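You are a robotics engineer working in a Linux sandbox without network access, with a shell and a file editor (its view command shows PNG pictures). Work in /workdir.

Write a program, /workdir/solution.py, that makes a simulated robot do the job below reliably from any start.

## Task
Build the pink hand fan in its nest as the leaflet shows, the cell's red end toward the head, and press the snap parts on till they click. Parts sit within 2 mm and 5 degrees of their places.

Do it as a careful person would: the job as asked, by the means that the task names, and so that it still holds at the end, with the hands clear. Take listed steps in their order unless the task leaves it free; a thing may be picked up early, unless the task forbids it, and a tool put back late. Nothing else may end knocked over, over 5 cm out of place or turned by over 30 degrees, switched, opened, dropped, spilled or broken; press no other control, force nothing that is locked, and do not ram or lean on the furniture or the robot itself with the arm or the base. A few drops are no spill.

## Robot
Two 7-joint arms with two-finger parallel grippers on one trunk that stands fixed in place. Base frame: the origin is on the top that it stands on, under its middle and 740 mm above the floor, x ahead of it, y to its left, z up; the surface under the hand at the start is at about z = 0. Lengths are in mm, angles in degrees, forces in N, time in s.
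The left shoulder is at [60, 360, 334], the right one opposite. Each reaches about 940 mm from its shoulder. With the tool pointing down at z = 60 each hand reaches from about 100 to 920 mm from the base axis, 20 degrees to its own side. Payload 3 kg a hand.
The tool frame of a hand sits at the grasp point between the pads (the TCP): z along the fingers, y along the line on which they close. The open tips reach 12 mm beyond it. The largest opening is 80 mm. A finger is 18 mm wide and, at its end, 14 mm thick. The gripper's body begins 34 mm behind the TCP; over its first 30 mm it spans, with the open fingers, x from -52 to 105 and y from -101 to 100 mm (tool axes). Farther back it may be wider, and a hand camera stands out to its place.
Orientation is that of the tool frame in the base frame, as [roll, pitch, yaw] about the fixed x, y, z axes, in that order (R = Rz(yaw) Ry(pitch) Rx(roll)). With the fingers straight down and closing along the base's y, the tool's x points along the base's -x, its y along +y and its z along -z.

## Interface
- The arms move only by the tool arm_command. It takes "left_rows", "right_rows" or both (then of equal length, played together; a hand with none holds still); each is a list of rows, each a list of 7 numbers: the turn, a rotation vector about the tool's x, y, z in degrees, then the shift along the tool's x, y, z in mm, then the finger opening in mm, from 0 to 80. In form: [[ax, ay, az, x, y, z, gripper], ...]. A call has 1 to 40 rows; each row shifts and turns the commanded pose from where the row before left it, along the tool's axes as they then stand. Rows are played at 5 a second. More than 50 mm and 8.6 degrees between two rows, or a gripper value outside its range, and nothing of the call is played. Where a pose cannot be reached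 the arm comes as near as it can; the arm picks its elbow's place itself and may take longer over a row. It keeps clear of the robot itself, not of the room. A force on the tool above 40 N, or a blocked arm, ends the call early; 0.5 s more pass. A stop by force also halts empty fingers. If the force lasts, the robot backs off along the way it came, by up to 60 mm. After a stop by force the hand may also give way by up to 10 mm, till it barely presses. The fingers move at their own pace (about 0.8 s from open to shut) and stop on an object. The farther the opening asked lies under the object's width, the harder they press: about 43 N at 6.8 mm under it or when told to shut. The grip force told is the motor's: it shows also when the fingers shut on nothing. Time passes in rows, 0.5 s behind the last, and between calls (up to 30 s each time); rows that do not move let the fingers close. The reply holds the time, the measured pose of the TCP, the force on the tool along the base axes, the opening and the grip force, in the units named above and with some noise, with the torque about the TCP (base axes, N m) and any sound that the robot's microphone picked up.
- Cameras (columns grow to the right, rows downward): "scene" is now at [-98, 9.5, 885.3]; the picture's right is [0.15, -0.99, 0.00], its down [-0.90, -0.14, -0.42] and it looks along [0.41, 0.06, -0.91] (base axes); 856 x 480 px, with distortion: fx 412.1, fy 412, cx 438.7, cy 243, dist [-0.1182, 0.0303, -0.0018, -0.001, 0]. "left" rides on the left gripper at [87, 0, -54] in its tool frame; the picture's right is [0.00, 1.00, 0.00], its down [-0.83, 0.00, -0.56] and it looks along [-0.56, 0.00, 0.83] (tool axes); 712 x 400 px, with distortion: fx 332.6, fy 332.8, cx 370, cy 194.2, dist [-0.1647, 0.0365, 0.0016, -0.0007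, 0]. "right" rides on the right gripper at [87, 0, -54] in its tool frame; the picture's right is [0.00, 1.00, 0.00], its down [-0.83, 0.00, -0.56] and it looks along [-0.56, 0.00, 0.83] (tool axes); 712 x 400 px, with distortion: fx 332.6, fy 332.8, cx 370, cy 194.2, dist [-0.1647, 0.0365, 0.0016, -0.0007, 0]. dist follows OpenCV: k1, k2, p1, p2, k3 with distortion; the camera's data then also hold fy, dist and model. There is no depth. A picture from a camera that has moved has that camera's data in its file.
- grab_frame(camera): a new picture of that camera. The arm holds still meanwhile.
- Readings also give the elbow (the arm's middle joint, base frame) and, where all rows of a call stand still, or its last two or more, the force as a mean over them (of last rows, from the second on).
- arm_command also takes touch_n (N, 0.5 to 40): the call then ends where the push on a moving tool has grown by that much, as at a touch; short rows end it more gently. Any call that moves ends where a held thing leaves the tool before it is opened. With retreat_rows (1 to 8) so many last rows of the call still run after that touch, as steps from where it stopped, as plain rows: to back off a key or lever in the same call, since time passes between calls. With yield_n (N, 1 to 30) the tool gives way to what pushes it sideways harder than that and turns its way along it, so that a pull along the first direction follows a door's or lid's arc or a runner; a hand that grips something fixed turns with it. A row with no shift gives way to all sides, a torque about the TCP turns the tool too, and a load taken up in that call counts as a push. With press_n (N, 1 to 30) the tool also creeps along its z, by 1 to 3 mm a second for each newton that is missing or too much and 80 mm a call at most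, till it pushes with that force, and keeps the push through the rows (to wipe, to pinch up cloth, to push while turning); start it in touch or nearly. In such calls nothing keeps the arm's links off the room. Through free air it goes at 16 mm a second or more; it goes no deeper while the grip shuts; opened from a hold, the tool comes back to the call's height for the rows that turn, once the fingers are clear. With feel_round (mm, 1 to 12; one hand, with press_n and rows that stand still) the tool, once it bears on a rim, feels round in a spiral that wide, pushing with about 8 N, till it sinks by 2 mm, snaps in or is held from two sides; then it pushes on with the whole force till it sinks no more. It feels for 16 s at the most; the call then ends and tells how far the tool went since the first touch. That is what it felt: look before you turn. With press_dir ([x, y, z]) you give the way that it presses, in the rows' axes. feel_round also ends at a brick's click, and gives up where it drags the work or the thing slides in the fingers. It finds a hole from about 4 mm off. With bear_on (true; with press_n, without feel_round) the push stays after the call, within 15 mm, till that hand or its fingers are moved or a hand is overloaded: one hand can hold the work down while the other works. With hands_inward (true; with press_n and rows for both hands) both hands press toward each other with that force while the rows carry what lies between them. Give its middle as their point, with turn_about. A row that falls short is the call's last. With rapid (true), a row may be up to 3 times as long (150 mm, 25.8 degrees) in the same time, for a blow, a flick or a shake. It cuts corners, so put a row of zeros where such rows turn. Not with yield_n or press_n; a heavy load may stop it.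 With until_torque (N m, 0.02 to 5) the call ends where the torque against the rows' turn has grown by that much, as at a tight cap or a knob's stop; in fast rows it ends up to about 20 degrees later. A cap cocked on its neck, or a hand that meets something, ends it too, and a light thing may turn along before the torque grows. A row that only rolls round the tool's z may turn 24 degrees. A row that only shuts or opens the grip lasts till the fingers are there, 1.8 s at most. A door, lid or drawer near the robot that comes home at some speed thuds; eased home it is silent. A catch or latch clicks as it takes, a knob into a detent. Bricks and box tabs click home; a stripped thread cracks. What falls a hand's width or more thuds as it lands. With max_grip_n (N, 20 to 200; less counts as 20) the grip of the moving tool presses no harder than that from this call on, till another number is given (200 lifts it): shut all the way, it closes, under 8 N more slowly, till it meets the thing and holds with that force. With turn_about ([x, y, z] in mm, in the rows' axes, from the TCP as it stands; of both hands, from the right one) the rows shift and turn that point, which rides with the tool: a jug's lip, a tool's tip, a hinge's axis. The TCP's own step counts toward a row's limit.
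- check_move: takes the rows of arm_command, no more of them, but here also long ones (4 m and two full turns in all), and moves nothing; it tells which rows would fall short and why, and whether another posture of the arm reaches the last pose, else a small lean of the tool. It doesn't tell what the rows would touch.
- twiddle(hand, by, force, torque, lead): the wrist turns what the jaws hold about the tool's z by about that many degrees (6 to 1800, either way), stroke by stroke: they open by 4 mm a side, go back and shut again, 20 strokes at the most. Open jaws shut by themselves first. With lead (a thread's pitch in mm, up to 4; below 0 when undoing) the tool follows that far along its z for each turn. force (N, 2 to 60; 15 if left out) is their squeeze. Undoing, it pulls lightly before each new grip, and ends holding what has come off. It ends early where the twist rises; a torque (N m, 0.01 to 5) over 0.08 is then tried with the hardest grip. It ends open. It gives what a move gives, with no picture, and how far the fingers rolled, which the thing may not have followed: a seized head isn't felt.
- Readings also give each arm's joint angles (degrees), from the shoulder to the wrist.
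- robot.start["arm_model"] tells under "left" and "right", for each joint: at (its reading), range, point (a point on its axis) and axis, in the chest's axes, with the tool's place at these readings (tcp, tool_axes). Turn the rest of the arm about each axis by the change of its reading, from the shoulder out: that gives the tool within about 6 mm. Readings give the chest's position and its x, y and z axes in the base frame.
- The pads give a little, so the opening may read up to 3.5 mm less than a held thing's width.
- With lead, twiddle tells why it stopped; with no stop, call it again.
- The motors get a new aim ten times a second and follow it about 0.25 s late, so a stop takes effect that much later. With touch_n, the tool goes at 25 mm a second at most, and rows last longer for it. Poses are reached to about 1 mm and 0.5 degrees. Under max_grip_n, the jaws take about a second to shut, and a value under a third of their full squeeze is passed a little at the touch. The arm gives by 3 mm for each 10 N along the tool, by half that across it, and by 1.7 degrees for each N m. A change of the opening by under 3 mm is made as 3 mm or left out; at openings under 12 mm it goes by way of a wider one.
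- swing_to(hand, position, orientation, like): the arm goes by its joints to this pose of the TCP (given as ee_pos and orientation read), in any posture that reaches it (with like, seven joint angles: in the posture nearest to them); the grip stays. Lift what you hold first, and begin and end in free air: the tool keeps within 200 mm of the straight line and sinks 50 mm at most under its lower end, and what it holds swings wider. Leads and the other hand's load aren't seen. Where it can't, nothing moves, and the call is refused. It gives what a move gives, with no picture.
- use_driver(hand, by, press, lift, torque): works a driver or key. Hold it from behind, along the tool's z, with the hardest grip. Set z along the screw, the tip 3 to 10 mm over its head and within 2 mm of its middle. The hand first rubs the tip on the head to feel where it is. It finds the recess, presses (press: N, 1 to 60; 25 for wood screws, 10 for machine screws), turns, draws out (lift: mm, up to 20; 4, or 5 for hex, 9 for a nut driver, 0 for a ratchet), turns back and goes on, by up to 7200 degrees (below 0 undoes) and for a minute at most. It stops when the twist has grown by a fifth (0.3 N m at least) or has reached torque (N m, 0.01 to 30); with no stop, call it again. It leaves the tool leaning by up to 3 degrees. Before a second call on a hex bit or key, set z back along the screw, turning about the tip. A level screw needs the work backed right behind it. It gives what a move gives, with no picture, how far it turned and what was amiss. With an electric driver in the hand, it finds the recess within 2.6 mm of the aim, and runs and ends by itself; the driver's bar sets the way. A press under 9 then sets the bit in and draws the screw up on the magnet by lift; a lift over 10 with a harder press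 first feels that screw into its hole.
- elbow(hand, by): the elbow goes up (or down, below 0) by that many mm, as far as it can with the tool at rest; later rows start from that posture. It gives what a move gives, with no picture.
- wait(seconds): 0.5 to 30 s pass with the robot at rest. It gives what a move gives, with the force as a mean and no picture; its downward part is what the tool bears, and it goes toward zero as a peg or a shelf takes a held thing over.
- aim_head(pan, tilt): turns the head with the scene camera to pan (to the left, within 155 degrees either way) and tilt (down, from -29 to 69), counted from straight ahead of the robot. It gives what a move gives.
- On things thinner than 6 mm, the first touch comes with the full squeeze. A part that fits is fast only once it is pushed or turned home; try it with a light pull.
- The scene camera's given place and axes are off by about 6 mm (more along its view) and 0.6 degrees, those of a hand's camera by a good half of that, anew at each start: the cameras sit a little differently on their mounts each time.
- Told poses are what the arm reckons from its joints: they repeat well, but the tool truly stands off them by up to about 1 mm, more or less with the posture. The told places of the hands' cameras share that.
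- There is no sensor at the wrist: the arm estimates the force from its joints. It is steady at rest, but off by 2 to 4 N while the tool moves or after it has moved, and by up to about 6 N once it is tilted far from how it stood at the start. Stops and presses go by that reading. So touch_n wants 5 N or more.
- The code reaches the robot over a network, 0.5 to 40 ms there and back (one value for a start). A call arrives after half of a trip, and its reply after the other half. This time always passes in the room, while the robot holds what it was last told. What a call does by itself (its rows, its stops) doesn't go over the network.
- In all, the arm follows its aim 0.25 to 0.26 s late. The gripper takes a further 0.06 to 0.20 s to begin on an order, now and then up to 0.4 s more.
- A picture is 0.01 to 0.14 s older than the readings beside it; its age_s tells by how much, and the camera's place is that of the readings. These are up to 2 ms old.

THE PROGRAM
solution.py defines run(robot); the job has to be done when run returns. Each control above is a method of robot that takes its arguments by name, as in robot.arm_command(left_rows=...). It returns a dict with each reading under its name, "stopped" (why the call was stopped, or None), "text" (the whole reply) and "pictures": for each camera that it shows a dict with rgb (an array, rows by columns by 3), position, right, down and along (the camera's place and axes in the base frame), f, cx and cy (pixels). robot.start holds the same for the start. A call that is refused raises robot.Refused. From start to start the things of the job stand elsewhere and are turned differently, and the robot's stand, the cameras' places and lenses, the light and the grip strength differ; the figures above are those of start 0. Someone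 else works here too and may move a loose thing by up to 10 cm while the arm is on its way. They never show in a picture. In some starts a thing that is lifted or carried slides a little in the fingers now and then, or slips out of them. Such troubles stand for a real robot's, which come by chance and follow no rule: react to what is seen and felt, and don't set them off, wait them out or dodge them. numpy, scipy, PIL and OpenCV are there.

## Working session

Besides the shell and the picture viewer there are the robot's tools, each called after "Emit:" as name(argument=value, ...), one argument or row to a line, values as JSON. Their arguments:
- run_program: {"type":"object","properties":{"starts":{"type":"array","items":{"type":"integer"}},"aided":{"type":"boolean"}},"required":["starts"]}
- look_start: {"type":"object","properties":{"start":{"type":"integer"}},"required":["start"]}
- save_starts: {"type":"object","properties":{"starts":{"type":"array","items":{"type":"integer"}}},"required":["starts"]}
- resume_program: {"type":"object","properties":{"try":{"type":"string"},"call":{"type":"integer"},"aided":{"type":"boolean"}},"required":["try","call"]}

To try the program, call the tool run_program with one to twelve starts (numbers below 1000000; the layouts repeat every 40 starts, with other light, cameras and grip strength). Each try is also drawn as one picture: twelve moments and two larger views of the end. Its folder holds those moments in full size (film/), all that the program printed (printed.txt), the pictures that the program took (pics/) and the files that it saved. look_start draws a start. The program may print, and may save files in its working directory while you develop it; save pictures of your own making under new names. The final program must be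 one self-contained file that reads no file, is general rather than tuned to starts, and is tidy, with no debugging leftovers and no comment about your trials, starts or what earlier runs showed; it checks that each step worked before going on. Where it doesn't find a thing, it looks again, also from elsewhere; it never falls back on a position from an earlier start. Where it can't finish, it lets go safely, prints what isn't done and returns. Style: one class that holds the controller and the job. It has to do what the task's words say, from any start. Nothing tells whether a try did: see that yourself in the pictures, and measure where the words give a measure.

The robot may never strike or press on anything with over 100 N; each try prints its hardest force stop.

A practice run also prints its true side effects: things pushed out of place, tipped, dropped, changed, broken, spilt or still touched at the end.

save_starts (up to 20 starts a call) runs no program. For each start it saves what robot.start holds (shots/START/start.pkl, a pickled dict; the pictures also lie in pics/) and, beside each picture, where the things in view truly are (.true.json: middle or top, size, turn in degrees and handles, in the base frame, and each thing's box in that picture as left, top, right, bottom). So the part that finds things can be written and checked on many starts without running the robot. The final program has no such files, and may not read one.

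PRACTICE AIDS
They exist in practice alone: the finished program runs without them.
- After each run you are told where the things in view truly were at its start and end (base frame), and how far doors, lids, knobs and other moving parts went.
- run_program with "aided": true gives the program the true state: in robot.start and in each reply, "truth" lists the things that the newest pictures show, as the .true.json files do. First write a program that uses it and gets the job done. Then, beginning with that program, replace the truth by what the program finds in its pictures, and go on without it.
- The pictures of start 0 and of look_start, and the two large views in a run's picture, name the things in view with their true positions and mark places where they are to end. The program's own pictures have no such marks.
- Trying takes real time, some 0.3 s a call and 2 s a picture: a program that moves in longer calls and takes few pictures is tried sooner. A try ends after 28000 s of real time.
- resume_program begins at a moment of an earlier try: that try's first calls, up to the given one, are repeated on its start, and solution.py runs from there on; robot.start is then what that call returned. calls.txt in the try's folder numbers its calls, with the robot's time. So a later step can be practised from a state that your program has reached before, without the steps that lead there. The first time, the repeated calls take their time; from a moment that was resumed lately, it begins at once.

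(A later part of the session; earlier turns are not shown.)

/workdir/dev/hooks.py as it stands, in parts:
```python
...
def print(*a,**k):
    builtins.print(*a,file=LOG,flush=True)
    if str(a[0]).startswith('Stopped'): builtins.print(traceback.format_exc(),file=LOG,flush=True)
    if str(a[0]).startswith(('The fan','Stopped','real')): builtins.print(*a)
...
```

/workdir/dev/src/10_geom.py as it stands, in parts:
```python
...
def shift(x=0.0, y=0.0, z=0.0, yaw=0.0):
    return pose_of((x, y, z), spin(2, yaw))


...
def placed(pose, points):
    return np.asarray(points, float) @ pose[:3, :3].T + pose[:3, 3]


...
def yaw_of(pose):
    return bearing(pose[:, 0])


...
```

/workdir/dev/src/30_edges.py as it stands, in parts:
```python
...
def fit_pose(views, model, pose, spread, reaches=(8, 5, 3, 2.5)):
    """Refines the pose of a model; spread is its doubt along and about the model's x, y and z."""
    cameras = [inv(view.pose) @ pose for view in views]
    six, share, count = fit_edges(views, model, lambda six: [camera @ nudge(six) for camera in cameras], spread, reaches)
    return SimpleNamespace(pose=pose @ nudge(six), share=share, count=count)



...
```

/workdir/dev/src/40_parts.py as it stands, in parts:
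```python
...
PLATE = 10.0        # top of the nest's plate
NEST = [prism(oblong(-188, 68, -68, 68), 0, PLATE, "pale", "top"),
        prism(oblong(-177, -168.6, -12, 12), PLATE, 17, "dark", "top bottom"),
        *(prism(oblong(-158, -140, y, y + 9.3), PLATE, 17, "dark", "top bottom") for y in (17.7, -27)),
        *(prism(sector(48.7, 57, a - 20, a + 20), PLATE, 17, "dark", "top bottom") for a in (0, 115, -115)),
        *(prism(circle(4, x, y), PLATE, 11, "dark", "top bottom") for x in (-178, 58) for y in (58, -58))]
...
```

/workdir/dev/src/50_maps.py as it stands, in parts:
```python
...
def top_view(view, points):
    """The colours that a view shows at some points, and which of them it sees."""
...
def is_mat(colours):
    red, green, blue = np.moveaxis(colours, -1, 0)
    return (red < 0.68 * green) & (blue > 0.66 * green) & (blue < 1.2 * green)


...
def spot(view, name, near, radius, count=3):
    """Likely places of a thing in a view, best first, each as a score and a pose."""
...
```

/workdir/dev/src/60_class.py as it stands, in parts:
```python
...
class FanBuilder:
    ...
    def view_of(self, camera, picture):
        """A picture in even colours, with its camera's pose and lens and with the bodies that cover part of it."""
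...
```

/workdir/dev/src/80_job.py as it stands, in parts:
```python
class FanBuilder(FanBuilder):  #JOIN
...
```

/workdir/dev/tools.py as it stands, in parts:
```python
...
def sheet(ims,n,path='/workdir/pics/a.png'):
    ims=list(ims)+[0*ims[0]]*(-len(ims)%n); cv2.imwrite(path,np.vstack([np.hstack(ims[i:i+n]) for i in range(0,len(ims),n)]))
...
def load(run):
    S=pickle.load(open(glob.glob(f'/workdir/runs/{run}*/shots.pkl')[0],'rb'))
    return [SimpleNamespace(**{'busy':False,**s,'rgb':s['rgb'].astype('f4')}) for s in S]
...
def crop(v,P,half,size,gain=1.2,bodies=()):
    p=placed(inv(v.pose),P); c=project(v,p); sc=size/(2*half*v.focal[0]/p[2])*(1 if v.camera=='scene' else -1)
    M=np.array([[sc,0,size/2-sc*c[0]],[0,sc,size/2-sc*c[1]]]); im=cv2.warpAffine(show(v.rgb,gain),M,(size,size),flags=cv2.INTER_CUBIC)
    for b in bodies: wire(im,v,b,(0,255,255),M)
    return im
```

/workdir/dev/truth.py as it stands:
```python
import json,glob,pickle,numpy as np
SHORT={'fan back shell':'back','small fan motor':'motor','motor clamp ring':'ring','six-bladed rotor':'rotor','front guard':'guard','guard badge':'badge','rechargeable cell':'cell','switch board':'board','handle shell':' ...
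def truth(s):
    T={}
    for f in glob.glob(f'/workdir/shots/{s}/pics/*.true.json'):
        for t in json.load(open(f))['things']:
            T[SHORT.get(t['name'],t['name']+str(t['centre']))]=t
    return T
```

Emit:
run_program(
  starts=[264,265,266,267,268,269,270,271,272,273,274,275],
  aided=true,
)

```text
start 264: the program ran to its end; ended at 602 s after 490 calls; force stops 1, the hardest at 40 N; side effects: none; picture: runs/036_start264/film.png
truly, at the start (base frame, mm): fan back shell middle [299.0, 273.0, 10.0], turned -83.0 degrees; small fan motor middle [166.0, -115.0, 13.0], turned 106.0 degrees; switch board middle [308.0, -251.0, 10.0], turned 131.0 degrees; motor clamp ring middle [115.0, 44.0, 5.0], turned -153.0 degrees; six-bladed rotor middle [422.0, -45.0, 7.0], turned 117.0 degrees; front guard middle [491.0, 475.0, 16.0], turned -93.0 degrees; guard badge middle [217.0, -257.0, 5.0], turned -108.0 degrees; rechargeable cell middle [199.0, 80.0, 9.0], turned -178.0 degrees; handle shell middle [300.0, 497.0, 9.0], turned 139.0 degrees; push button middle [426.0, -222.0, 5.0], turned 144.0 degrees; unfinished fan middle [381.0, -363.0, 34.0], turned -93.0 degrees; hand fan leaflet middle [623.0, 116.0, 133.0], turned -90.0 degrees; unfinished fan middle [466.0, -447.0, 34.0], turned -87.0 degrees; cell rest middle [288.0, -35.0, 9.0], turned -90.0 degrees; unfinished fan middle [291.0, -449.0, 34.0], turned -85.0 degrees; unfinished fan middle [466.0, -528.0, 34.0], turned -92.0 degrees
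truly, at the end (base frame, mm): fan back shell middle [353.0, 130.0, 20.0], turned -90.0 degrees; six-bladed rotor middle [413.0, 131.0, 37.0], turned 152.0 degrees; front guard middle [413.0, 130.0, 40.0], turned -113.0 degrees; guard badge middle [413.0, 130.0, 53.0], turned -8.0 degrees; rechargeable cell middle [287.0, 130.0, 25.0], turned -91.0 degrees; handle shell middle [304.0, 130.0, 29.0], turned -90.0 degrees; push button middle [345.0, 131.0, 43.0], turned 143.0 degrees
The fan is built.
real 573 cpu 70

start 265: the program ran to its end; ended at 553 s after 447 calls; force stops 0; side effects: none; picture: runs/036_start265/film.png
truly, at the start (base frame, mm): fan back shell middle [358.0, 191.0, 10.0], turned -86.0 degrees; small fan motor middle [130.0, -263.0, 13.0], turned -141.0 degrees; switch board middle [208.0, 170.0, 10.0], turned -58.0 degrees; motor clamp ring middle [563.0, -244.0, 5.0], turned 42.0 degrees; six-bladed rotor middle [146.0, -56.0, 7.0], turned -12.0 degrees; front guard middle [522.0, 414.0, 16.0], turned -87.0 degrees; guard badge middle [307.0, -348.0, 5.0], turned 127.0 degrees; rechargeable cell middle [327.0, -66.0, 9.0], turned 109.0 degrees; handle shell middle [287.0, 329.0, 9.0], turned -87.0 degrees; push button middle [404.0, -271.0, 5.0], turned -164.0 degrees; hand fan leaflet middle [600.0, 45.0, 133.0], turned -93.0 degrees
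truly, at the end (base frame, mm): fan back shell middle [353.0, 30.0, 20.0], turned -90.0 degrees; switch board middle [342.0, 31.0, 34.0], turned -90.0 degrees; motor clamp ring middle [413.0, 30.0, 24.0], turned -18.0 degrees; six-bladed rotor middle [413.0, 31.0, 37.0], turned 149.0 degrees; front guard middle [413.0, 30.0, 40.0], turned -147.0 degrees; guard badge middle [413.0, 30.0, 53.0], turned 147.0 degrees; rechargeable cell middle [287.0, 30.0, 24.0], turned -91.0 degrees; handle shell middle [304.0, 30.0, 29.0], turned -90.0 degrees; push button middle [346.0, 31.0, 43.0], turned -123.0 degrees
The fan is built.
real 559 cpu 65

start 266: the program ran to its end; ended at 494 s after 415 calls; force stops 0; side effects: none; picture: runs/036_start266/film.png
truly, at the start (base frame, mm): fan back shell middle [368.0, 74.0, 10.0], turned -88.0 degrees; small fan motor middle [381.0, -231.0, 13.0], turned 59.0 degrees; switch board middle [468.0, -272.0, 10.0], turned 148.0 degrees; motor clamp ring middle [568.0, -427.0, 5.0], turned 113.0 degrees; six-bladed rotor middle [468.0, -375.0, 7.0], turned -160.0 degrees; front guard middle [492.0, 293.0, 16.0], turned 173.0 degrees; guard badge middle [307.0, -420.0, 5.0], turned 56.0 degrees; rechargeable cell middle [198.0, -106.0, 14.0], turned -93.0 degrees; handle shell middle [198.0, 221.0, 9.0], turned -95.0 degrees; push button middle [196.0, -147.0, 5.0], turned -30.0 degrees; hand fan leaflet middle [617.0, -2.0, 133.0], turned -88.0 degrees; unfinished fan middle [381.0, -563.0, 34.0], turned -93.0 degrees; unfinished fan middle [466.0, -647.0, 34.0], turned -87.0 degrees; unfinished fan middle [291.0, -649.0, 34.0], turned -85.0 degrees; unfinished fan middle [466.0, -728.0, 34.0], turned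 -92.0 degrees; cell rest middle [288.0, -235.0, 9.0], turned -90.0 degrees
truly, at the end (base frame, mm): fan back shell middle [354.0, -70.0, 20.0], turned -90.0 degrees; switch board middle [341.0, -69.0, 34.0], turned -91.0 degrees; motor clamp ring middle [414.0, -70.0, 24.0], turned 154.0 degrees; six-bladed rotor middle [413.0, -70.0, 37.0], turned -89.0 degrees; front guard middle [414.0, -70.0, 40.0], turned 173.0 degrees; guard badge middle [414.0, -70.0, 53.0], turned -164.0 degrees; handle shell middle [305.0, -70.0, 29.0], turned -90.0 degrees; push button middle [345.0, -69.0, 43.0], turned 90.0 degrees
The fan is built.
real 492 cpu 55

start 267: the program ran to its end; ended at 32 s after 22 calls; force stops 0; side effects: none; picture: runs/036_start267/film.png
truly, at the start (base frame, mm): fan back shell middle [336.0, 606.0, 10.0], turned 82.0 degrees; small fan motor middle [170.0, 468.0, 13.0], turned -98.0 degrees; switch board middle [262.0, 237.0, 14.0], turned 73.0 degrees; motor clamp ring middle [355.0, 16.0, 5.0], turned -71.0 degrees; six-bladed rotor middle [556.0, 118.0, 7.0], turned -12.0 degrees; front guard middle [508.0, 816.0, 16.0], turned 53.0 degrees; guard badge middle [166.0, 140.0, 5.0], turned 108.0 degrees; rechargeable cell middle [339.0, 379.0, 19.0], turned -176.0 degrees; handle shell middle [156.0, 691.0, 9.0], turned -168.0 degrees; push button middle [347.0, 247.0, 5.0], turned -170.0 degrees; unfinished fan middle [381.0, -63.0, 34.0], turned -93.0 degrees; unfinished fan middle [466.0, -148.0, 34.0], turned -87.0 degrees; hand fan leaflet middle [627.0, 430.0, 133.0], turned -90.0 degrees; unfinished fan middle [466.0, -228.0, 34.0], turned -92.0 degrees
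truly, at the end (base frame, mm): fan back shell middle [336.0, 606.0, 10.0], turned 82.0 degrees; small fan motor middle [170.0, 468.0, 13.0], turned -98.0 degrees; switch board middle [262.0, 237.0, 14.0], turned 73.0 degrees; motor clamp ring middle [355.0, 16.0, 5.0], turned -71.0 degrees; six-bladed rotor middle [556.0, 118.0, 7.0], turned -12.0 degrees; front guard middle [508.0, 816.0, 16.0], turned 53.0 degrees; guard badge middle [166.0, 140.0, 5.0], turned 108.0 degrees; rechargeable cell middle [339.0, 379.0, 19.0], turned -176.0 degrees; handle shell middle [156.0, 691.0, 9.0], turned -168.0 degrees; push button middle [347.0, 247.0, 5.0], turned -170.0 degrees
Stopped: the nest was not found. Not fitted: back shell, motor, clamp ring, rotor, front guard, badge, cell, switch board, handle shell, push button.
real 32 cpu 7

start 268: the program ran to its end; ended at 618 s after 498 calls; force stops 0; side effects: none; picture: runs/036_start268/film.png
truly, at the start (base frame, mm): fan back shell middle [359.0, 306.0, 10.0], turned -175.0 degrees; small fan motor middle [389.0, -145.0, 13.0], turned -129.0 degrees; switch board middle [388.0, 30.0, 20.0], turned -29.0 degrees; motor clamp ring middle [131.0, 18.0, 5.0], turned 164.0 degrees; six-bladed rotor middle [301.0, -313.0, 7.0], turned -87.0 degrees; front guard middle [493.0, 377.0, 16.0], turned 74.0 degrees; guard badge middle [394.0, -82.0, 5.0], turned -180.0 degrees; rechargeable cell middle [109.0, -257.0, 9.0], turned -90.0 degrees; handle shell middle [152.0, 233.0, 9.0], turned 26.0 degrees; push button middle [460.0, -148.0, 5.0], turned -3.0 degrees; hand fan leaflet middle [627.0, 30.0, 133.0], turned -90.0 degrees; cell rest middle [288.0, -135.0, 9.0], turned -90.0 degrees
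truly, at the end (base frame, mm): fan back shell middle [354.0, 31.0, 20.0], turned -90.0 degrees; six-bladed rotor middle [413.0, 31.0, 37.0], turned -26.0 degrees; front guard middle [414.0, 31.0, 40.0], turned 55.0 degrees; guard badge middle [414.0, 31.0, 53.0], turned -100.0 degrees; rechargeable cell middle [288.0, 31.0, 25.0], turned -90.0 degrees; handle shell middle [305.0, 31.0, 29.0], turned -90.0 degrees; push button middle [346.0, 31.0, 43.0], turned 3.0 degrees
The fan is built.
real 588 cpu 78

start 269: the program ran to its end; ended at 539 s after 439 calls; force stops 0; side effects: none; picture: runs/036_start269/film.png
truly, at the start (base frame, mm): fan back shell middle [229.0, 160.0, 10.0], turned -94.0 degrees; small fan motor middle [397.0, 159.0, 13.0], turned 178.0 degrees; switch board middle [336.0, 3.0, 20.0], turned 32.0 degrees; motor clamp ring middle [398.0, -193.0, 5.0], turned -58.0 degrees; six-bladed rotor middle [341.0, -349.0, 7.0], turned 11.0 degrees; front guard middle [485.0, 328.0, 16.0], turned 160.0 degrees; guard badge middle [158.0, -221.0, 5.0], turned -22.0 degrees; rechargeable cell middle [435.0, -7.0, 19.0], turned -24.0 degrees; handle shell middle [302.0, 306.0, 9.0], turned -19.0 degrees; push button middle [212.0, -284.0, 5.0], turned 18.0 degrees; unfinished fan middle [381.0, -463.0, 34.0], turned -93.0 degrees; hand fan leaflet middle [627.0, 30.0, 133.0], turned -90.0 degrees; unfinished fan middle [466.0, -548.0, 34.0], turned -87.0 degrees; cell rest middle [288.0, -135.0, 9.0], turned -90.0 degrees; unfinished fan middle [291.0, -549.0, 34.0], turned -85.0 degrees; unfinished fan middle [466.0, -628.0, 34.0], turned -92.0 degrees
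truly, at the end (base frame, mm): fan back shell middle [354.0, 30.0, 20.0], turned -90.0 degrees; switch board middle [342.0, 30.0, 34.0], turned -91.0 degrees; motor clamp ring middle [414.0, 30.0, 24.0], turned -38.0 degrees; six-bladed rotor middle [414.0, 30.0, 37.0], turned 90.0 degrees; front guard middle [414.0, 30.0, 40.0], turned 100.0 degrees; guard badge middle [414.0, 30.0, 53.0], turned 53.0 degrees; handle shell middle [305.0, 30.0, 29.0], turned -90.0 degrees; push button middle [346.0, 30.0, 43.0], turned 138.0 degrees
The fan is built.
real 538 cpu 59

start 270: the program ran to its end; ended at 612 s after 463 calls; force stops 0; side effects: none; picture: runs/036_start270/film.png
truly, at the start (base frame, mm): fan back shell middle [313.0, 295.0, 10.0], turned -90.0 degrees; switch board middle [267.0, -243.0, 10.0], turned -28.0 degrees; motor clamp ring middle [367.0, -191.0, 5.0], turned 55.0 degrees; six-bladed rotor middle [219.0, -269.0, 7.0], turned -67.0 degrees; front guard middle [320.0, 547.0, 16.0], turned 104.0 degrees; guard badge middle [154.0, 39.0, 5.0], turned -160.0 degrees; rechargeable cell middle [453.0, 3.0, 9.0], turned 148.0 degrees; handle shell middle [290.0, 402.0, 9.0], turned -75.0 degrees; push button middle [431.0, -67.0, 5.0], turned -94.0 degrees; hand fan leaflet middle [617.0, 89.0, 133.0], turned -88.0 degrees
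truly, at the end (base frame, mm): fan back shell middle [354.0, 130.0, 20.0], turned -90.0 degrees; switch board middle [342.0, 130.0, 34.0], turned -90.0 degrees; motor clamp ring middle [414.0, 130.0, 24.0], turned 75.0 degrees; six-bladed rotor middle [413.0, 130.0, 37.0], turned -31.0 degrees; front guard middle [414.0, 130.0, 40.0], turned 23.0 degrees; guard badge middle [414.0, 130.0, 53.0], turned 39.0 degrees; rechargeable cell middle [288.0, 130.0, 25.0], turned -90.0 degrees; handle shell middle [305.0, 130.0, 29.0], turned -90.0 degrees; push button middle [346.0, 130.0, 43.0], turned -74.0 degrees
The fan is built.
real 597 cpu 86

start 271: the program ran to its end; ended at 548 s after 433 calls; force stops 0; side effects: none; picture: runs/036_start271/film.png
truly, at the start (base frame, mm): fan back shell middle [235.0, 191.0, 10.0], turned 78.0 degrees; small fan motor middle [394.0, -91.0, 13.0], turned 146.0 degrees; switch board middle [378.0, -273.0, 10.0], turned 130.0 degrees; motor clamp ring middle [98.0, -179.0, 5.0], turned 162.0 degrees; six-bladed rotor middle [439.0, -297.0, 7.0], turned -18.0 degrees; front guard middle [609.0, 357.0, 16.0], turned -163.0 degrees; guard badge middle [231.0, -308.0, 5.0], turned 144.0 degrees; rechargeable cell middle [294.0, -278.0, 9.0], turned -177.0 degrees; handle shell middle [327.0, 316.0, 9.0], turned 83.0 degrees; push button middle [161.0, -169.0, 5.0], turned 5.0 degrees; hand fan leaflet middle [627.0, 30.0, 133.0], turned -90.0 degrees; unfinished fan middle [381.0, -463.0, 34.0], turned -93.0 degrees; unfinished fan middle [466.0, -547.0, 34.0], turned -87.0 degrees; unfinished fan middle [466.0, -628.0, 34.0], turned -92.0 degrees; unfinished fan middle [291.0, -549.0, 34.0],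 turned -85.0 degrees; cell rest middle [288.0, -135.0, 9.0], turned -90.0 degrees
truly, at the end (base frame, mm): fan back shell middle [353.0, 29.0, 20.0], turned -90.0 degrees; switch board middle [342.0, 29.0, 34.0], turned -91.0 degrees; motor clamp ring middle [413.0, 29.0, 24.0], turned -103.0 degrees; six-bladed rotor middle [413.0, 29.0, 37.0], turned -31.0 degrees; front guard middle [413.0, 29.0, 40.0], turned -144.0 degrees; guard badge middle [413.0, 29.0, 53.0], turned -104.0 degrees; handle shell middle [305.0, 30.0, 29.0], turned -90.0 degrees; push button middle [346.0, 29.0, 43.0], turned 84.0 degrees
The fan is built.
real 535 cpu 65

start 272: the program ran to its end; ended at 664 s after 510 calls; force stops 0; side effects: none; picture: runs/036_start272/film.png
truly, at the start (base frame, mm): fan back shell middle [364.0, 175.0, 10.0], turned -174.0 degrees; small fan motor middle [260.0, 164.0, 13.0], turned -64.0 degrees; switch board middle [323.0, -295.0, 10.0], turned 0.0 degrees; motor clamp ring middle [12.0, -80.0, 5.0], turned -75.0 degrees; six-bladed rotor middle [380.0, -409.0, 7.0], turned 151.0 degrees; front guard middle [372.0, 383.0, 16.0], turned 127.0 degrees; guard badge middle [397.0, -130.0, 5.0], turned -131.0 degrees; rechargeable cell middle [266.0, -370.0, 9.0], turned -106.0 degrees; handle shell middle [232.0, 328.0, 9.0], turned -154.0 degrees; push button middle [245.0, -298.0, 5.0], turned 176.0 degrees; hand fan leaflet middle [550.0, 39.0, 133.0], turned -91.0 degrees; unfinished fan middle [416.0, -598.0, 34.0], turned -87.0 degrees; unfinished fan middle [331.0, -513.0, 34.0], turned -93.0 degrees
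truly, at the end (base frame, mm): fan back shell middle [303.0, -20.0, 20.0], turned -90.0 degrees; switch board middle [291.0, -20.0, 34.0], turned -91.0 degrees; motor clamp ring middle [363.0, -20.0, 24.0], turned -154.0 degrees; six-bladed rotor middle [362.0, -20.0, 37.0], turned 150.0 degrees; front guard middle [363.0, -20.0, 40.0], turned 124.0 degrees; guard badge middle [363.0, -20.0, 53.0], turned -151.0 degrees; handle shell middle [254.0, -20.0, 29.0], turned -90.0 degrees; push button middle [295.0, -20.0, 43.0], turned -64.0 degrees
The fan is built.
real 624 cpu 87

start 273: the program ran to its end; ended at 487 s after 408 calls; force stops 0; side effects: none; picture: runs/036_start273/film.png
truly, at the start (base frame, mm): fan back shell middle [122.0, 91.0, 10.0], turned -2.0 degrees; small fan motor middle [278.0, 46.0, 13.0], turned -86.0 degrees; switch board middle [322.0, -434.0, 10.0], turned -174.0 degrees; motor clamp ring middle [396.0, -232.0, 5.0], turned 19.0 degrees; six-bladed rotor middle [528.0, -384.0, 7.0], turned -106.0 degrees; front guard middle [404.0, 88.0, 16.0], turned -87.0 degrees; guard badge middle [477.0, -231.0, 5.0], turned -108.0 degrees; rechargeable cell middle [210.0, -264.0, 14.0], turned -5.0 degrees; handle shell middle [309.0, 168.0, 9.0], turned -9.0 degrees; push button middle [378.0, -311.0, 5.0], turned -58.0 degrees; unfinished fan middle [381.0, -563.0, 34.0], turned -93.0 degrees; hand fan leaflet middle [627.0, -70.0, 133.0], turned -90.0 degrees; unfinished fan middle [291.0, -649.0, 34.0], turned -85.0 degrees; unfinished fan middle [466.0, -647.0, 34.0], turned -87.0 degrees; unfinished fan middle [291.0, -722.0, 34.0], turned -94.0 degrees; cell rest middle [213.0, -237.0, 9.0], turned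 -105.0 degrees
truly, at the end (base frame, mm): fan back shell middle [354.0, -71.0, 20.0], turned -90.0 degrees; six-bladed rotor middle [413.0, -71.0, 37.0], turned -29.0 degrees; front guard middle [414.0, -71.0, 40.0], turned -127.0 degrees; guard badge middle [414.0, -71.0, 53.0], turned -88.0 degrees; rechargeable cell middle [288.0, -71.0, 25.0], turned -89.0 degrees; handle shell middle [305.0, -71.0, 29.0], turned -90.0 degrees; push button middle [344.0, -71.0, 42.0], turned 1.0 degrees
The fan is built.
real 491 cpu 57

start 274: the program ran to its end; ended at 548 s after 435 calls; force stops 0; side effects: none; picture: runs/036_start274/film.png
truly, at the start (base frame, mm): fan back shell middle [349.0, 191.0, 10.0], turned -88.0 degrees; small fan motor middle [486.0, -73.0, 13.0], turned -18.0 degrees; switch board middle [254.0, -203.0, 10.0], turned -115.0 degrees; motor clamp ring middle [193.0, -208.0, 5.0], turned -95.0 degrees; six-bladed rotor middle [236.0, -307.0, 7.0], turned 156.0 degrees; front guard middle [478.0, 345.0, 16.0], turned -69.0 degrees; guard badge middle [163.0, -2.0, 5.0], turned -107.0 degrees; rechargeable cell middle [436.0, 85.0, 19.0], turned 171.0 degrees; handle shell middle [242.0, 359.0, 9.0], turned 60.0 degrees; push button middle [414.0, -367.0, 5.0], turned 18.0 degrees; hand fan leaflet middle [627.0, 30.0, 133.0], turned -90.0 degrees; cell rest middle [288.0, -135.0, 9.0], turned -90.0 degrees; unfinished fan middle [381.0, -463.0, 34.0], turned -93.0 degrees
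truly, at the end (base frame, mm): fan back shell middle [354.0, 29.0, 20.0], turned -90.0 degrees; six-bladed rotor middle [414.0, 29.0, 37.0], turned -88.0 degrees; front guard middle [414.0, 29.0, 40.0], turned -109.0 degrees; guard badge middle [414.0, 29.0, 53.0], turned -67.0 degrees; rechargeable cell middle [288.0, 30.0, 24.0], turned -90.0 degrees; handle shell middle [305.0, 30.0, 29.0], turned -90.0 degrees; push button middle [346.0, 29.0, 43.0], turned 78.0 degrees
The fan is built.
real 535 cpu 66

start 275: the program ran to its end; ended at 520 s after 423 calls; force stops 1, the hardest at 40 N; side effects: none; picture: runs/036_start275/film.png
truly, at the start (base frame, mm): fan back shell middle [350.0, 201.0, 10.0], turned -99.0 degrees; small fan motor middle [353.0, -401.0, 13.0], turned -113.0 degrees; switch board middle [201.0, -73.0, 10.0], turned 159.0 degrees; motor clamp ring middle [168.0, -136.0, 5.0], turned -37.0 degrees; six-bladed rotor middle [439.0, -252.0, 7.0], turned -67.0 degrees; front guard middle [328.0, 412.0, 16.0], turned -16.0 degrees; guard badge middle [349.0, -337.0, 5.0], turned 83.0 degrees; rechargeable cell middle [404.0, -209.0, 9.0], turned 169.0 degrees; handle shell middle [144.0, 154.0, 9.0], turned -144.0 degrees; push button middle [183.0, 30.0, 5.0], turned -44.0 degrees; unfinished fan middle [381.0, -463.0, 34.0], turned -93.0 degrees; hand fan leaflet middle [593.0, 39.0, 133.0], turned -89.0 degrees; unfinished fan middle [466.0, -547.0, 34.0], turned -87.0 degrees; unfinished fan middle [291.0, -549.0, 34.0], turned -85.0 degrees; unfinished fan middle [466.0, -628.0, 34.0], turned -92.0 degrees; cell rest middle [303.0, -136.0, 9.0], turned -91.0 degrees
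truly, at the end (base frame, mm): fan back shell middle [353.0, 30.0, 20.0], turned -90.0 degrees; switch board middle [342.0, 30.0, 34.0], turned -90.0 degrees; six-bladed rotor middle [413.0, 29.0, 37.0], turned -30.0 degrees; front guard middle [413.0, 29.0, 40.0], turned 144.0 degrees; guard badge middle [413.0, 29.0, 53.0], turned 123.0 degrees; rechargeable cell middle [287.0, 30.0, 25.0], turned -90.0 degrees; handle shell middle [305.0, 30.0, 29.0], turned -90.0 degrees; push button middle [346.0, 29.0, 43.0], turned 116.0 degrees
The fan is built.
real 523 cpu 69
```

```bash
cd /workdir; ls runs/036_start267 runs/036_start267/pics; cat runs/036_start267/log.txt; dev/sm 036; cat dev/src/50_maps.py; cat dev/tools.py dev/lib.py | head -70
```

```text
runs/036_start267:
calls.txt
film
film.png
log.txt
pics
printed.txt
shots.pkl
solution.py

runs/036_start267/pics:
000_left.json
000_left.png
000_right.json
000_right.png
000_scene.json
000_scene.png
004_scene.json
004_scene.png
008_scene.json
008_scene.png
013_scene.json
013_scene.png
018_scene.json
018_scene.png
023_scene.json
023_scene.png
Stopped: the nest was not found. Not fitted: back shell, motor, clamp ring, rotor, front guard, badge, cell, switch board, handle shell, push button.
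Traceback (most recent call last):
  File "solution.py", line 1721, in build
    self.get_bearings()
    ~~~~~~~~~~~~~~~~~^^
  File "solution.py", line 1063, in get_bearings
    raise RuntimeError("the nest was not found")
RuntimeError: the nest was not found

real 32 cpu 7
## 036_start264
  STOP 123 arm_command stopped in row 10 : the force on the tool passed its limit at 40 N 
  STOP 296 arm_command stopped in row 1 : the held thing left the tool
 take False 297 0.0 21.9
  REFUSED swing_to left [305. 131.  86.]
  REFUSED swing_to left [362. 239.  80.]
  STOP 410 swing_to stopped : the held thing left the tool
 insert False ([438.0, -144.0, 5.0], [0.0, 9.0], 137.0, 0)
  STOP 427 arm_command stopped in row 3 : the held thing left the tool
 take False 429 0.0 24.3
## 036_start265
  STOP 294 arm_command stopped in row 3 : the held thing left the tool
 take False 295 0.0 23.0
## 036_start266
 unsure cell True
  REFUSED swing_to right [ 381. -232.   69.]
  REFUSED swing_to right [ 422. -371.   66.]
## 036_start267
Stopped: the nest was not found. Not fitted: back shell, motor, clamp ring, rotor, front guard, badge, cell, s
Traceback (most recent call last):
RuntimeError: the nest was not found
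## 036_start268
  REFUSED swing_to left [358. 312.  64.]
  REFUSED swing_to left [362. 296.  58.]
  REFUSED swing_to left [358. 312.  64.]
  REFUSED swing_to left [362. 300.  60.]
  HEARD snap 457
## 036_start269
  HEARD snap 408
## 036_start270
 search -> True
 take False 125 39.3 0.0
## 036_start271
  STOP 68 arm_command stopped in row 2 : the held thing left the tool
 take False 69 0.0 28.7
## 036_start272
  STOP 90 arm_command stopped in row 3 : the held thing left the tool
 take False 91 0.0 27.6
  route left [  -4. -109.   57.] None 0 1.0
  route right [  -4. -109.   57.] None 0 0.6
  route right [  -4. -109.   57.] None 0 0.7
 grip clamp ring None 2.1
 take False 176 49.4 0.0
 take False 189 48.6 0.1
## 036_start273
  REFUSED swing_to right [413. -70.  99.]
  REFUSED swing_to right [ 508. -299.   87.]
## 036_start274
 unsure back shell True
  REFUSED swing_to left [303.  29.  86.]
  REFUSED swing_to left [382. 205.  73.]
  HEARD snap 403
## 036_start275
  STOP 131 arm_command stopped in row 1 : the force on the tool passed its limit at 40 N 
  REFUSED swing_to left [392. 126. 105.]
 unsure handle shell True

# ---------------------------------------------------------------- maps of the table

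CELL = 2.0                              # side of a map cell
MAP_CORNER = np.array([-160.0, -800.0])
MAP_SHAPE = (500, 940)                  # cells along x and along y
CLUTTER = 70.0                          # how tall anything is taken to be that is neither bare mat nor a known thing
# Colours under light in which the nest's plate is 200, 200, 200.
PALETTE = {"mat": [(30, 92, 94), (18, 55, 56)], "green": [(36, 85, 48)], "pink": [(205, 155, 183), (140, 96, 118)],
           "yellow": [(220, 190, 60)], "gold": [(225, 188, 110)], "brass": [(135, 120, 90)], "white": [(205, 208, 218)],
           "grey": [(118, 124, 136)], "black": [(52, 60, 65), (24, 27, 29)], "blue": [(55, 95, 190)], "red": [(200, 55, 55)]}


def map_cells(points):
    cells = np.clip(((points[..., :2] - MAP_CORNER) / CELL).round().astype(int), 0, np.array(MAP_SHAPE) - 1)
    return cells[..., 0], cells[..., 1]


def map_points(height):
    cells = np.indices(MAP_SHAPE).transpose(1, 2, 0)
    return np.dstack([MAP_CORNER + CELL * cells, np.full(MAP_SHAPE, height)])


def footprints():
    """The map cells at the arms' bases."""
    return np.min([norm((map_points(0) - SHOULDER[side])[..., :2], axis=-1) for side in SIDES], 0) < 115


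def fill(canvas, corners, value):
    """Paints the convex hull of some corners, given as columns and rows."""
    hull = cv2.convexHull((np.asarray(corners) * 16).round().astype(np.int32))
    cv2.fillConvexPoly(canvas, hull, value, cv2.LINE_8, 4)


def top_view(view, points):
    """The colours that a view shows at some points, and which of them it sees."""
    free = np.ones(view.rgb.shape[:2], np.uint8)
    for body in view.covers:
        fill(free, project(view, body.corners), 0)
    points = placed(inv(view.pose), points)
    seen = in_sight(view, points, 1)
    pixels = project(view, np.where(seen[..., None], points, (0, 0, 1))).astype(np.float32)
    return cv2.remap(view.rgb, pixels, None, cv2.INTER_LINEAR), seen & (cv2.remap(free, pixels, None, 0) > 0)


def is_mat(colours):
    red, green, blue = np.moveaxis(colours, -1, 0)
    return (red < 0.68 * green) & (blue > 0.66 * green) & (blue < 1.2 * green)


def colour_shares(colours):
    """For each colour of the palette, how well each pixel goes with it."""
    def features(rgb):
        red, green, blue = np.moveaxis(np.log(np.asarray(rgb, np.float32) + 10), -1, 0)
        return np.stack([red - green, blue - green, 0.35 * green], -1)

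    pixels = features(colours)
    likes = [sum(np.exp(-((pixels - shade) ** 2).sum(-1) / 0.03) for shade in features(shades)) + 1e-12
             for shades in PALETTE.values()]
    return dict(zip(PALETTE, likes / np.sum(likes, 0)))


def stencils(look, pose, camera, half):
    """Masks, by colour, of a thing as a camera sees it against the table, and a mask of its surroundings."""
    labels, names = np.zeros((4 * half + 2, 4 * half + 2), np.uint8), [None]
    for colours, corners in look:
        points = placed(pose, corners)
        points = camera + (points - camera) * ((camera[2] - pose[2, 3]) / (camera[2] - points[:, 2:]))
        names += [colours] * (colours not in names)
        fill(labels, (points - pose[:3, 3])[:, 1::-1] * 2 / CELL + 2 * half + 0.5, names.index(colours))
    away = cv2.distanceTransform((labels == 0).astype(np.uint8), cv2.DIST_L2, 3) * CELL / 2
    masks = [(name, labels == i) for i, name in enumerate(names) if name] + [(None, (away > 3) & (away < 10))]
    return [(name, cv2.resize(mask.astype(np.float32), None, fx=0.5, fy=0.5, interpolation=cv2.INTER_AREA))
            for name, mask in masks if mask.any()]


def match(view, look, near, radius, yaws, count=1):
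    """The best scores and poses for a thing's colours within a square round a point; none in a grazing view."""
    reach = max(norm(corners[:, :2], axis=1).max() + 1.5 * corners[:, 2].max() for _, corners in look)
    half, span = int((1.15 * reach + 12) / CELL), int(radius / CELL)
    offsets = CELL * (np.indices((2 * (span + half) + 1,) * 2).transpose(1, 2, 0) - span - half)
    colours, seen = top_view(view, near + np.dstack([offsets, 0 * offsets[..., 0]]))
    shares = colour_shares(colours)
    maps = {name: sum(shares[colour] for colour in name.split()) for name, _ in look if name}
    main = next(iter(maps))
    other = (0.4 if {"grey", "black"} & set(main.split()) else 0.85) * (1 - maps[main])
    maps[None] = np.maximum(shares["mat"] + 0.7 * shares["green"], other)
    maps = {name: np.where(seen, values, 0.25).astype(np.float32) for name, values in maps.items()}
    scores = []
    for yaw in yaws:
        masks = stencils(look, shift(*near, yaw), view.pose[:3, 3], half)
        if len(masks) < 2:
            return []
        agree = [cv2.matchTemplate(maps[name], mask / mask.sum(), cv2.TM_CCORR) for name, mask in masks]
        weights = [mask.sum() ** 0.3 for _, mask in masks[:-1]]
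        scores.append(np.exp(np.average(np.log(np.maximum(agree[:-1], 0.02)), 0, weights)) * agree[-1])
    best, found = np.max(scores, 0), []
    for _ in range(count):
        row, column = np.unravel_index(best.argmax(), best.shape)
        yaw = yaws[np.argmax([score[row, column] for score in scores])]
        found.append((best[row, column], shift(*near + CELL * np.array([row - span, column - span, 0]), yaw)))
        cv2.circle(best, (int(column), int(row)), int(max(20, 0.6 * reach) / CELL), 0, -1)
    return found


def spot(view, name, near, radius, count=3):
    """Likely places of a thing in a view, best first, each as a score and a pose."""
    period, step = TURNS.get(name, (1, 1))
    found = []
    for _, pose in match(view, LOOKS[name], np.asarray(near, float), radius, np.arange(0, period, step), count):
        yaws = yaw_of(pose) + (step * np.arange(-2, 3) / 3 if period > 1 else np.zeros(1))
        found += match(view, LOOKS[name], pose[:3, 3], 16, yaws)
    return sorted(found, key=lambda item: -item[0])


def silhouette(camera, bodies, margin):
    """The map cells that some bodies hide from a camera's place, with a margin round them."""
    hidden = np.zeros(MAP_SHAPE, np.uint8)
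    for body in bodies:
        shadow = camera + (body.corners - camera) * (camera[2] / np.maximum(camera[2] - body.corners[:, 2:], 20))
        fill(hidden, (np.r_[shadow, body.corners][:, :2] - MAP_CORNER)[:, ::-1] / CELL, 1)
    return cv2.dilate(hidden, cv2.getStructuringElement(cv2.MORPH_ELLIPSE, (2 * int(margin / CELL) + 1,) * 2)) > 0


np.set_printoptions(suppress=True,linewidth=200,precision=2)
def show(im,gain=1.0): return np.clip(im[...,::-1]*gain,0,255).astype('u1').copy()
def overlay(view,model,pose,size=400,reach=2.5,gain=1.0,pad=12):
    pc=inv(view.pose)@pose; point,pix,nrm,w=find_edges(view,model,pc,reach); q=project(view,placed(pc,point))
    if not len(q): return np.zeros((size,size,3),'u1')
    c=(q.max(0)+q.min(0))/2; r=(q.max(0)-q.min(0)).max()/2+pad; sc=size/(2*r)
    M=np.array([[-sc,0,size/2+sc*c[0]],[0,-sc,size/2+sc*c[1]]])
    im=cv2.warpAffine(show(view.rgb,gain),M,(size,size),flags=cv2.INTER_CUBIC)
    f=lambda u:tuple(int(round(v)) for v in M@[u[0],u[1],1])
    for a,b,k in zip(q,pix,w):
        if k>0: cv2.line(im,f(a),f(b),(0,0,255),1)
        cv2.circle(im,f(a),1,(255,255,0) if k>.3 else (255,0,255),-1)
    return im
def sheet(ims,n,path='/workdir/pics/a.png'):
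    ims=list(ims)+[0*ims[0]]*(-len(ims)%n); cv2.imwrite(path,np.vstack([np.hstack(ims[i:i+n]) for i in range(0,len(ims),n)]))
def six(T): return np.r_[T[:3,3],turn_vector(T)]
def startview(s,cam='scene',gain=1.3):
    d=pickle.load(open(f'/workdir/shots/{s}/start.pkl','rb')); p=d['pictures'][cam]
    R=Rotation.from_matrix(np.array([p['right'],p['down'],p['along']]).T).as_matrix()
    v=SimpleNamespace(camera=cam,pose=pose_of(p['position'],R),rgb=p['rgb'].astype('f4')*gain,focal=np.array([p['f'],p['fy']]),centre=np.array([p['cx'],p['cy']]),dist=p['dist'],covers=[],busy=False)
    if cam!='scene': v.covers=posed(inv(v.pose)@pose_of(d[cam+'_ee_pos'],Rotation.from_euler('xyz',d[cam+'_orientation'],degrees=True).as_matrix()),finger_bodies(80))
    return v
def upright(im): return np.ascontiguousarray(im[::-1,::-1])
NM={'back shell':'back','motor':'motor','clamp ring':'ring','rotor':'rotor','front guard':'guard','badge':'badge','cell':'cell','switch board':'board','handle shell':'handle','push button':'button','cell rest':'rest'}
CX={'back shell':-60,'switch board':-4}
def load(run):
    S=pickle.load(open(glob.glob(f'/workdir/runs/{run}*/shots.pkl')[0],'rb'))
    return [SimpleNamespace(**{'busy':False,**s,'rgb':s['rgb'].astype('f4')}) for s in S]
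def load_rigid(run):
    S=load(run)
    for side in SIDES:
        V=[v for v in S if v.camera==side]
        if len(V)<3: continue
        off=np.mean([(v.pose@inv(v.mount))[:3,3]-placed(v.tool,(86.6,0,-53.6)) for v in V],0)*(1,1,0)
        M=[inv(v.tool)@shift(*-off)@v.pose@inv(v.mount) for v in V]
        m=pose_of(np.mean([k[:3,3] for k in M],0),Rotation.from_matrix([k[:3,:3] for k in M]).mean().as_matrix())
        for v in V:
            v.pose=v.tool@m@v.mount; v.off=off; v.covers=posed(inv(v.pose)@v.tool,finger_bodies(v.w))
    return S
def wire(im,v,b,col,M):
    c=b.corners; n=len(c)//2
    for i in range(n):
        for p,q in ((c[i],c[(i+1)%n]),(c[n+i],c[n+(i+1)%n]))+(((c[i],c[n+i]),) if n<6 else ()):
            pts=placed(inv(v.pose),np.linspace(p,q,20)); ok=in_sight(v,pts,-200)
            if ok.sum()>1: cv2.polylines(im,[(project(v,pts[ok])@M[:,:2].T+M[:,2]).astype(np.int32)],False,col,1)
def crop(v,P,half,size,gain=1.2,bodies=()):
    p=placed(inv(v.pose),P); c=project(v,p); sc=size/(2*half*v.focal[0]/p[2])*(1 if v.camera=='scene' else -1)
    M=np.array([[sc,0,size/2-sc*c[0]],[0,sc,size/2-sc*c[1]]]); im=cv2.warpAffine(show(v.rgb,gain),M,(size,size),flags=cv2.INTER_CUBIC)
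    for b in bodies: wire(im,v,b,(0,255,255),M)
    return im
import glob,pickle,json,sys,time
for _f in sorted(glob.glob('/workdir/dev/src/*.py')): exec(compile(open(_f).read(),_f,'exec'))
exec(open('/workdir/dev/tools.py').read())
from truth import *
```

View /workdir/runs/036_start267/film.png

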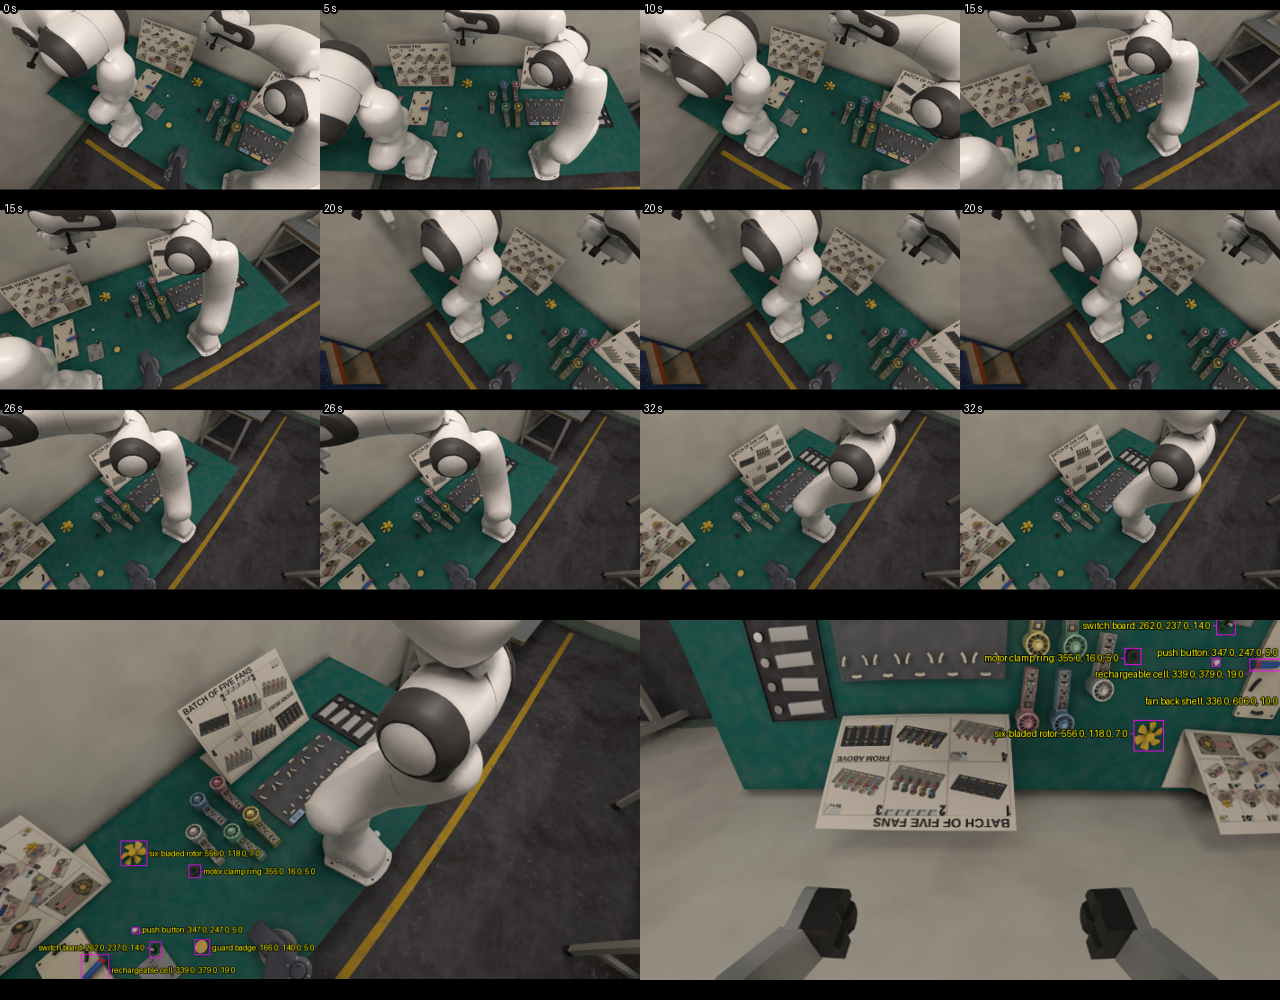

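```bash
cd /workdir/dev && cat > t_n267.py <<'E'
from lib import *
def fileview(b,path):
    p=json.load(open(path+'.json')); p['rgb']=cv2.imread(path+'.png')[...,::-1]
    return b.view_of('scene',p)
def blank():
    b=FanBuilder.__new__(FanBuilder); b.gains={'scene':np.ones(3)}; b.mount={'scene':np.eye(4)}; b.built=[]; b.fan=shift(z=PLATE); return b
if __name__=='__main__':
    ims=[]
    for f in sorted(glob.glob('/workdir/runs/036_start267/pics/*scene.png')):
        b=blank(); v=fileview(b,f[:-4])
        L=spot(v,'nest',(380,150,0),420,4)
        print(f[-14:],[(round(float(s),2),p[:2,3].round().tolist(),round(yaw_of(p))) for s,p in L])
        for s,pose in L[:3]:
            print('    ',[(round(x.share,2),x.count) for x in [fit_pose([v], NEST, pose @ flip, [5, 5, 5, 0.1, 0.1, 3], (8, 5, 3, 2.5)) for flip in (np.eye(4), shift(-120, yaw=180))]])
        c,seen=top_view(v,placed(shift(413,430),np.array([[(x,y,PLATE) for x in range(-170,50,6) for y in (-60,-52,-44,-36,36,60)]]))); print('   plate',np.median(c[seen],0) if seen.any() else None, np.median(v.rgb[is_mat(v.rgb)],0))
        ims.append(crop(v,(353,430,0),250,400,1.0))
    sheet(ims,3)
E
python t_n267.py
```

```text
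/000_scene.png [(0.52, [316.0, 432.0], -173), (0.52, [290.0, -188.0], 177), (0.5, [608.0, 296.0], -90), (0.5, [608.0, 416.0], 90)]
     [(np.float64(0.5), np.int64(189)), (np.float64(0.89), np.int64(335))]
     [(np.float64(0.19), np.int64(73)), (np.float64(0.2), np.int64(75))]
     [(np.float64(0.29), np.int64(110)), (np.float64(0.24), np.int64(91))]
   plate [202.87 188.9  164.99] [35.05 92.   80.32]
/004_scene.png [(0.52, [296.0, -186.0], 177), (0.5, [528.0, -190.0], 0), (0.5, [616.0, 296.0], -90), (0.5, [616.0, 416.0], 90)]
     [(np.float64(0.17), np.int64(63)), (np.float64(0.17), np.int64(63))]
     [(np.float64(0.18), np.int64(68)), (np.float64(0.21), np.int64(79))]
     [(np.float64(0.28), np.int64(106)), (np.float64(0.27), np.int64(102))]
   plate [193.5  177.52 153.71] [35.7  92.   79.64]
/008_scene.png [(0.52, [316.0, 432.0], -173), (0.52, [290.0, -194.0], 180), (0.5, [610.0, 296.0], -90), (0.5, [520.0, -194.0], 0)]
     [(np.float64(0.38), np.int64(145)), (np.float64(0.87), np.int64(330))]
     [(np.float64(0.19), np.int64(72)), (np.float64(0.21), np.int64(80))]
     [(np.float64(0.32), np.int64(121)), (np.float64(0.26), np.int64(98))]
   plate [202.55 188.67 166.29] [35.05 92.   80.32]
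/013_scene.png [(0.52, [300.0, -186.0], 177), (0.51, [534.0, -190.0], 0), (0.5, [622.0, 296.0], -90), (0.5, [622.0, 416.0], 90)]
     [(np.float64(0.17), np.int64(64)), (np.float64(0.26), np.int64(99))]
     [(np.float64(0.22), np.int64(83)), (np.float64(0.23), np.int64(87))]
     [(np.float64(0.24), np.int64(92)), (np.float64(0.24), np.int64(92))]
   plate [198.38 181.18 156.23] [36.53 92.   79.82]
/018_scene.png [(0.52, [286.0, -198.0], 180), (0.52, [310.0, 428.0], -173), (0.5, [604.0, 412.0], 90), (0.5, [604.0, 292.0], -90)]
     [(np.float64(0.16), np.int64(59)), (np.float64(0.19), np.int64(72))]
     [(np.float64(0.2), np.int64(75)), (np.float64(0.84), np.int64(317))]
     [(np.float64(0.24), np.int64(91)), (np.float64(0.29), np.int64(111))]
   plate [207.14 192.38 166.63] [35.05 92.   78.86]
/023_scene.png [(0.51, [304.0, -190.0], 177), (0.5, [626.0, 296.0], -90), (0.5, [626.0, 416.0], 90), (0.5, [540.0, -192.0], 0)]
     [(np.float64(0.21), np.int64(78)), (np.float64(0.22), np.int64(84))]
     [(np.float64(0.27), np.int64(101)), (np.float64(0.17), np.int64(64))]
     [(np.float64(0.17), np.int64(64)), (np.float64(0.27), np.int64(101))]
   plate [186.62 167.78 153.9 ] [35.18 92.   79.82]
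```

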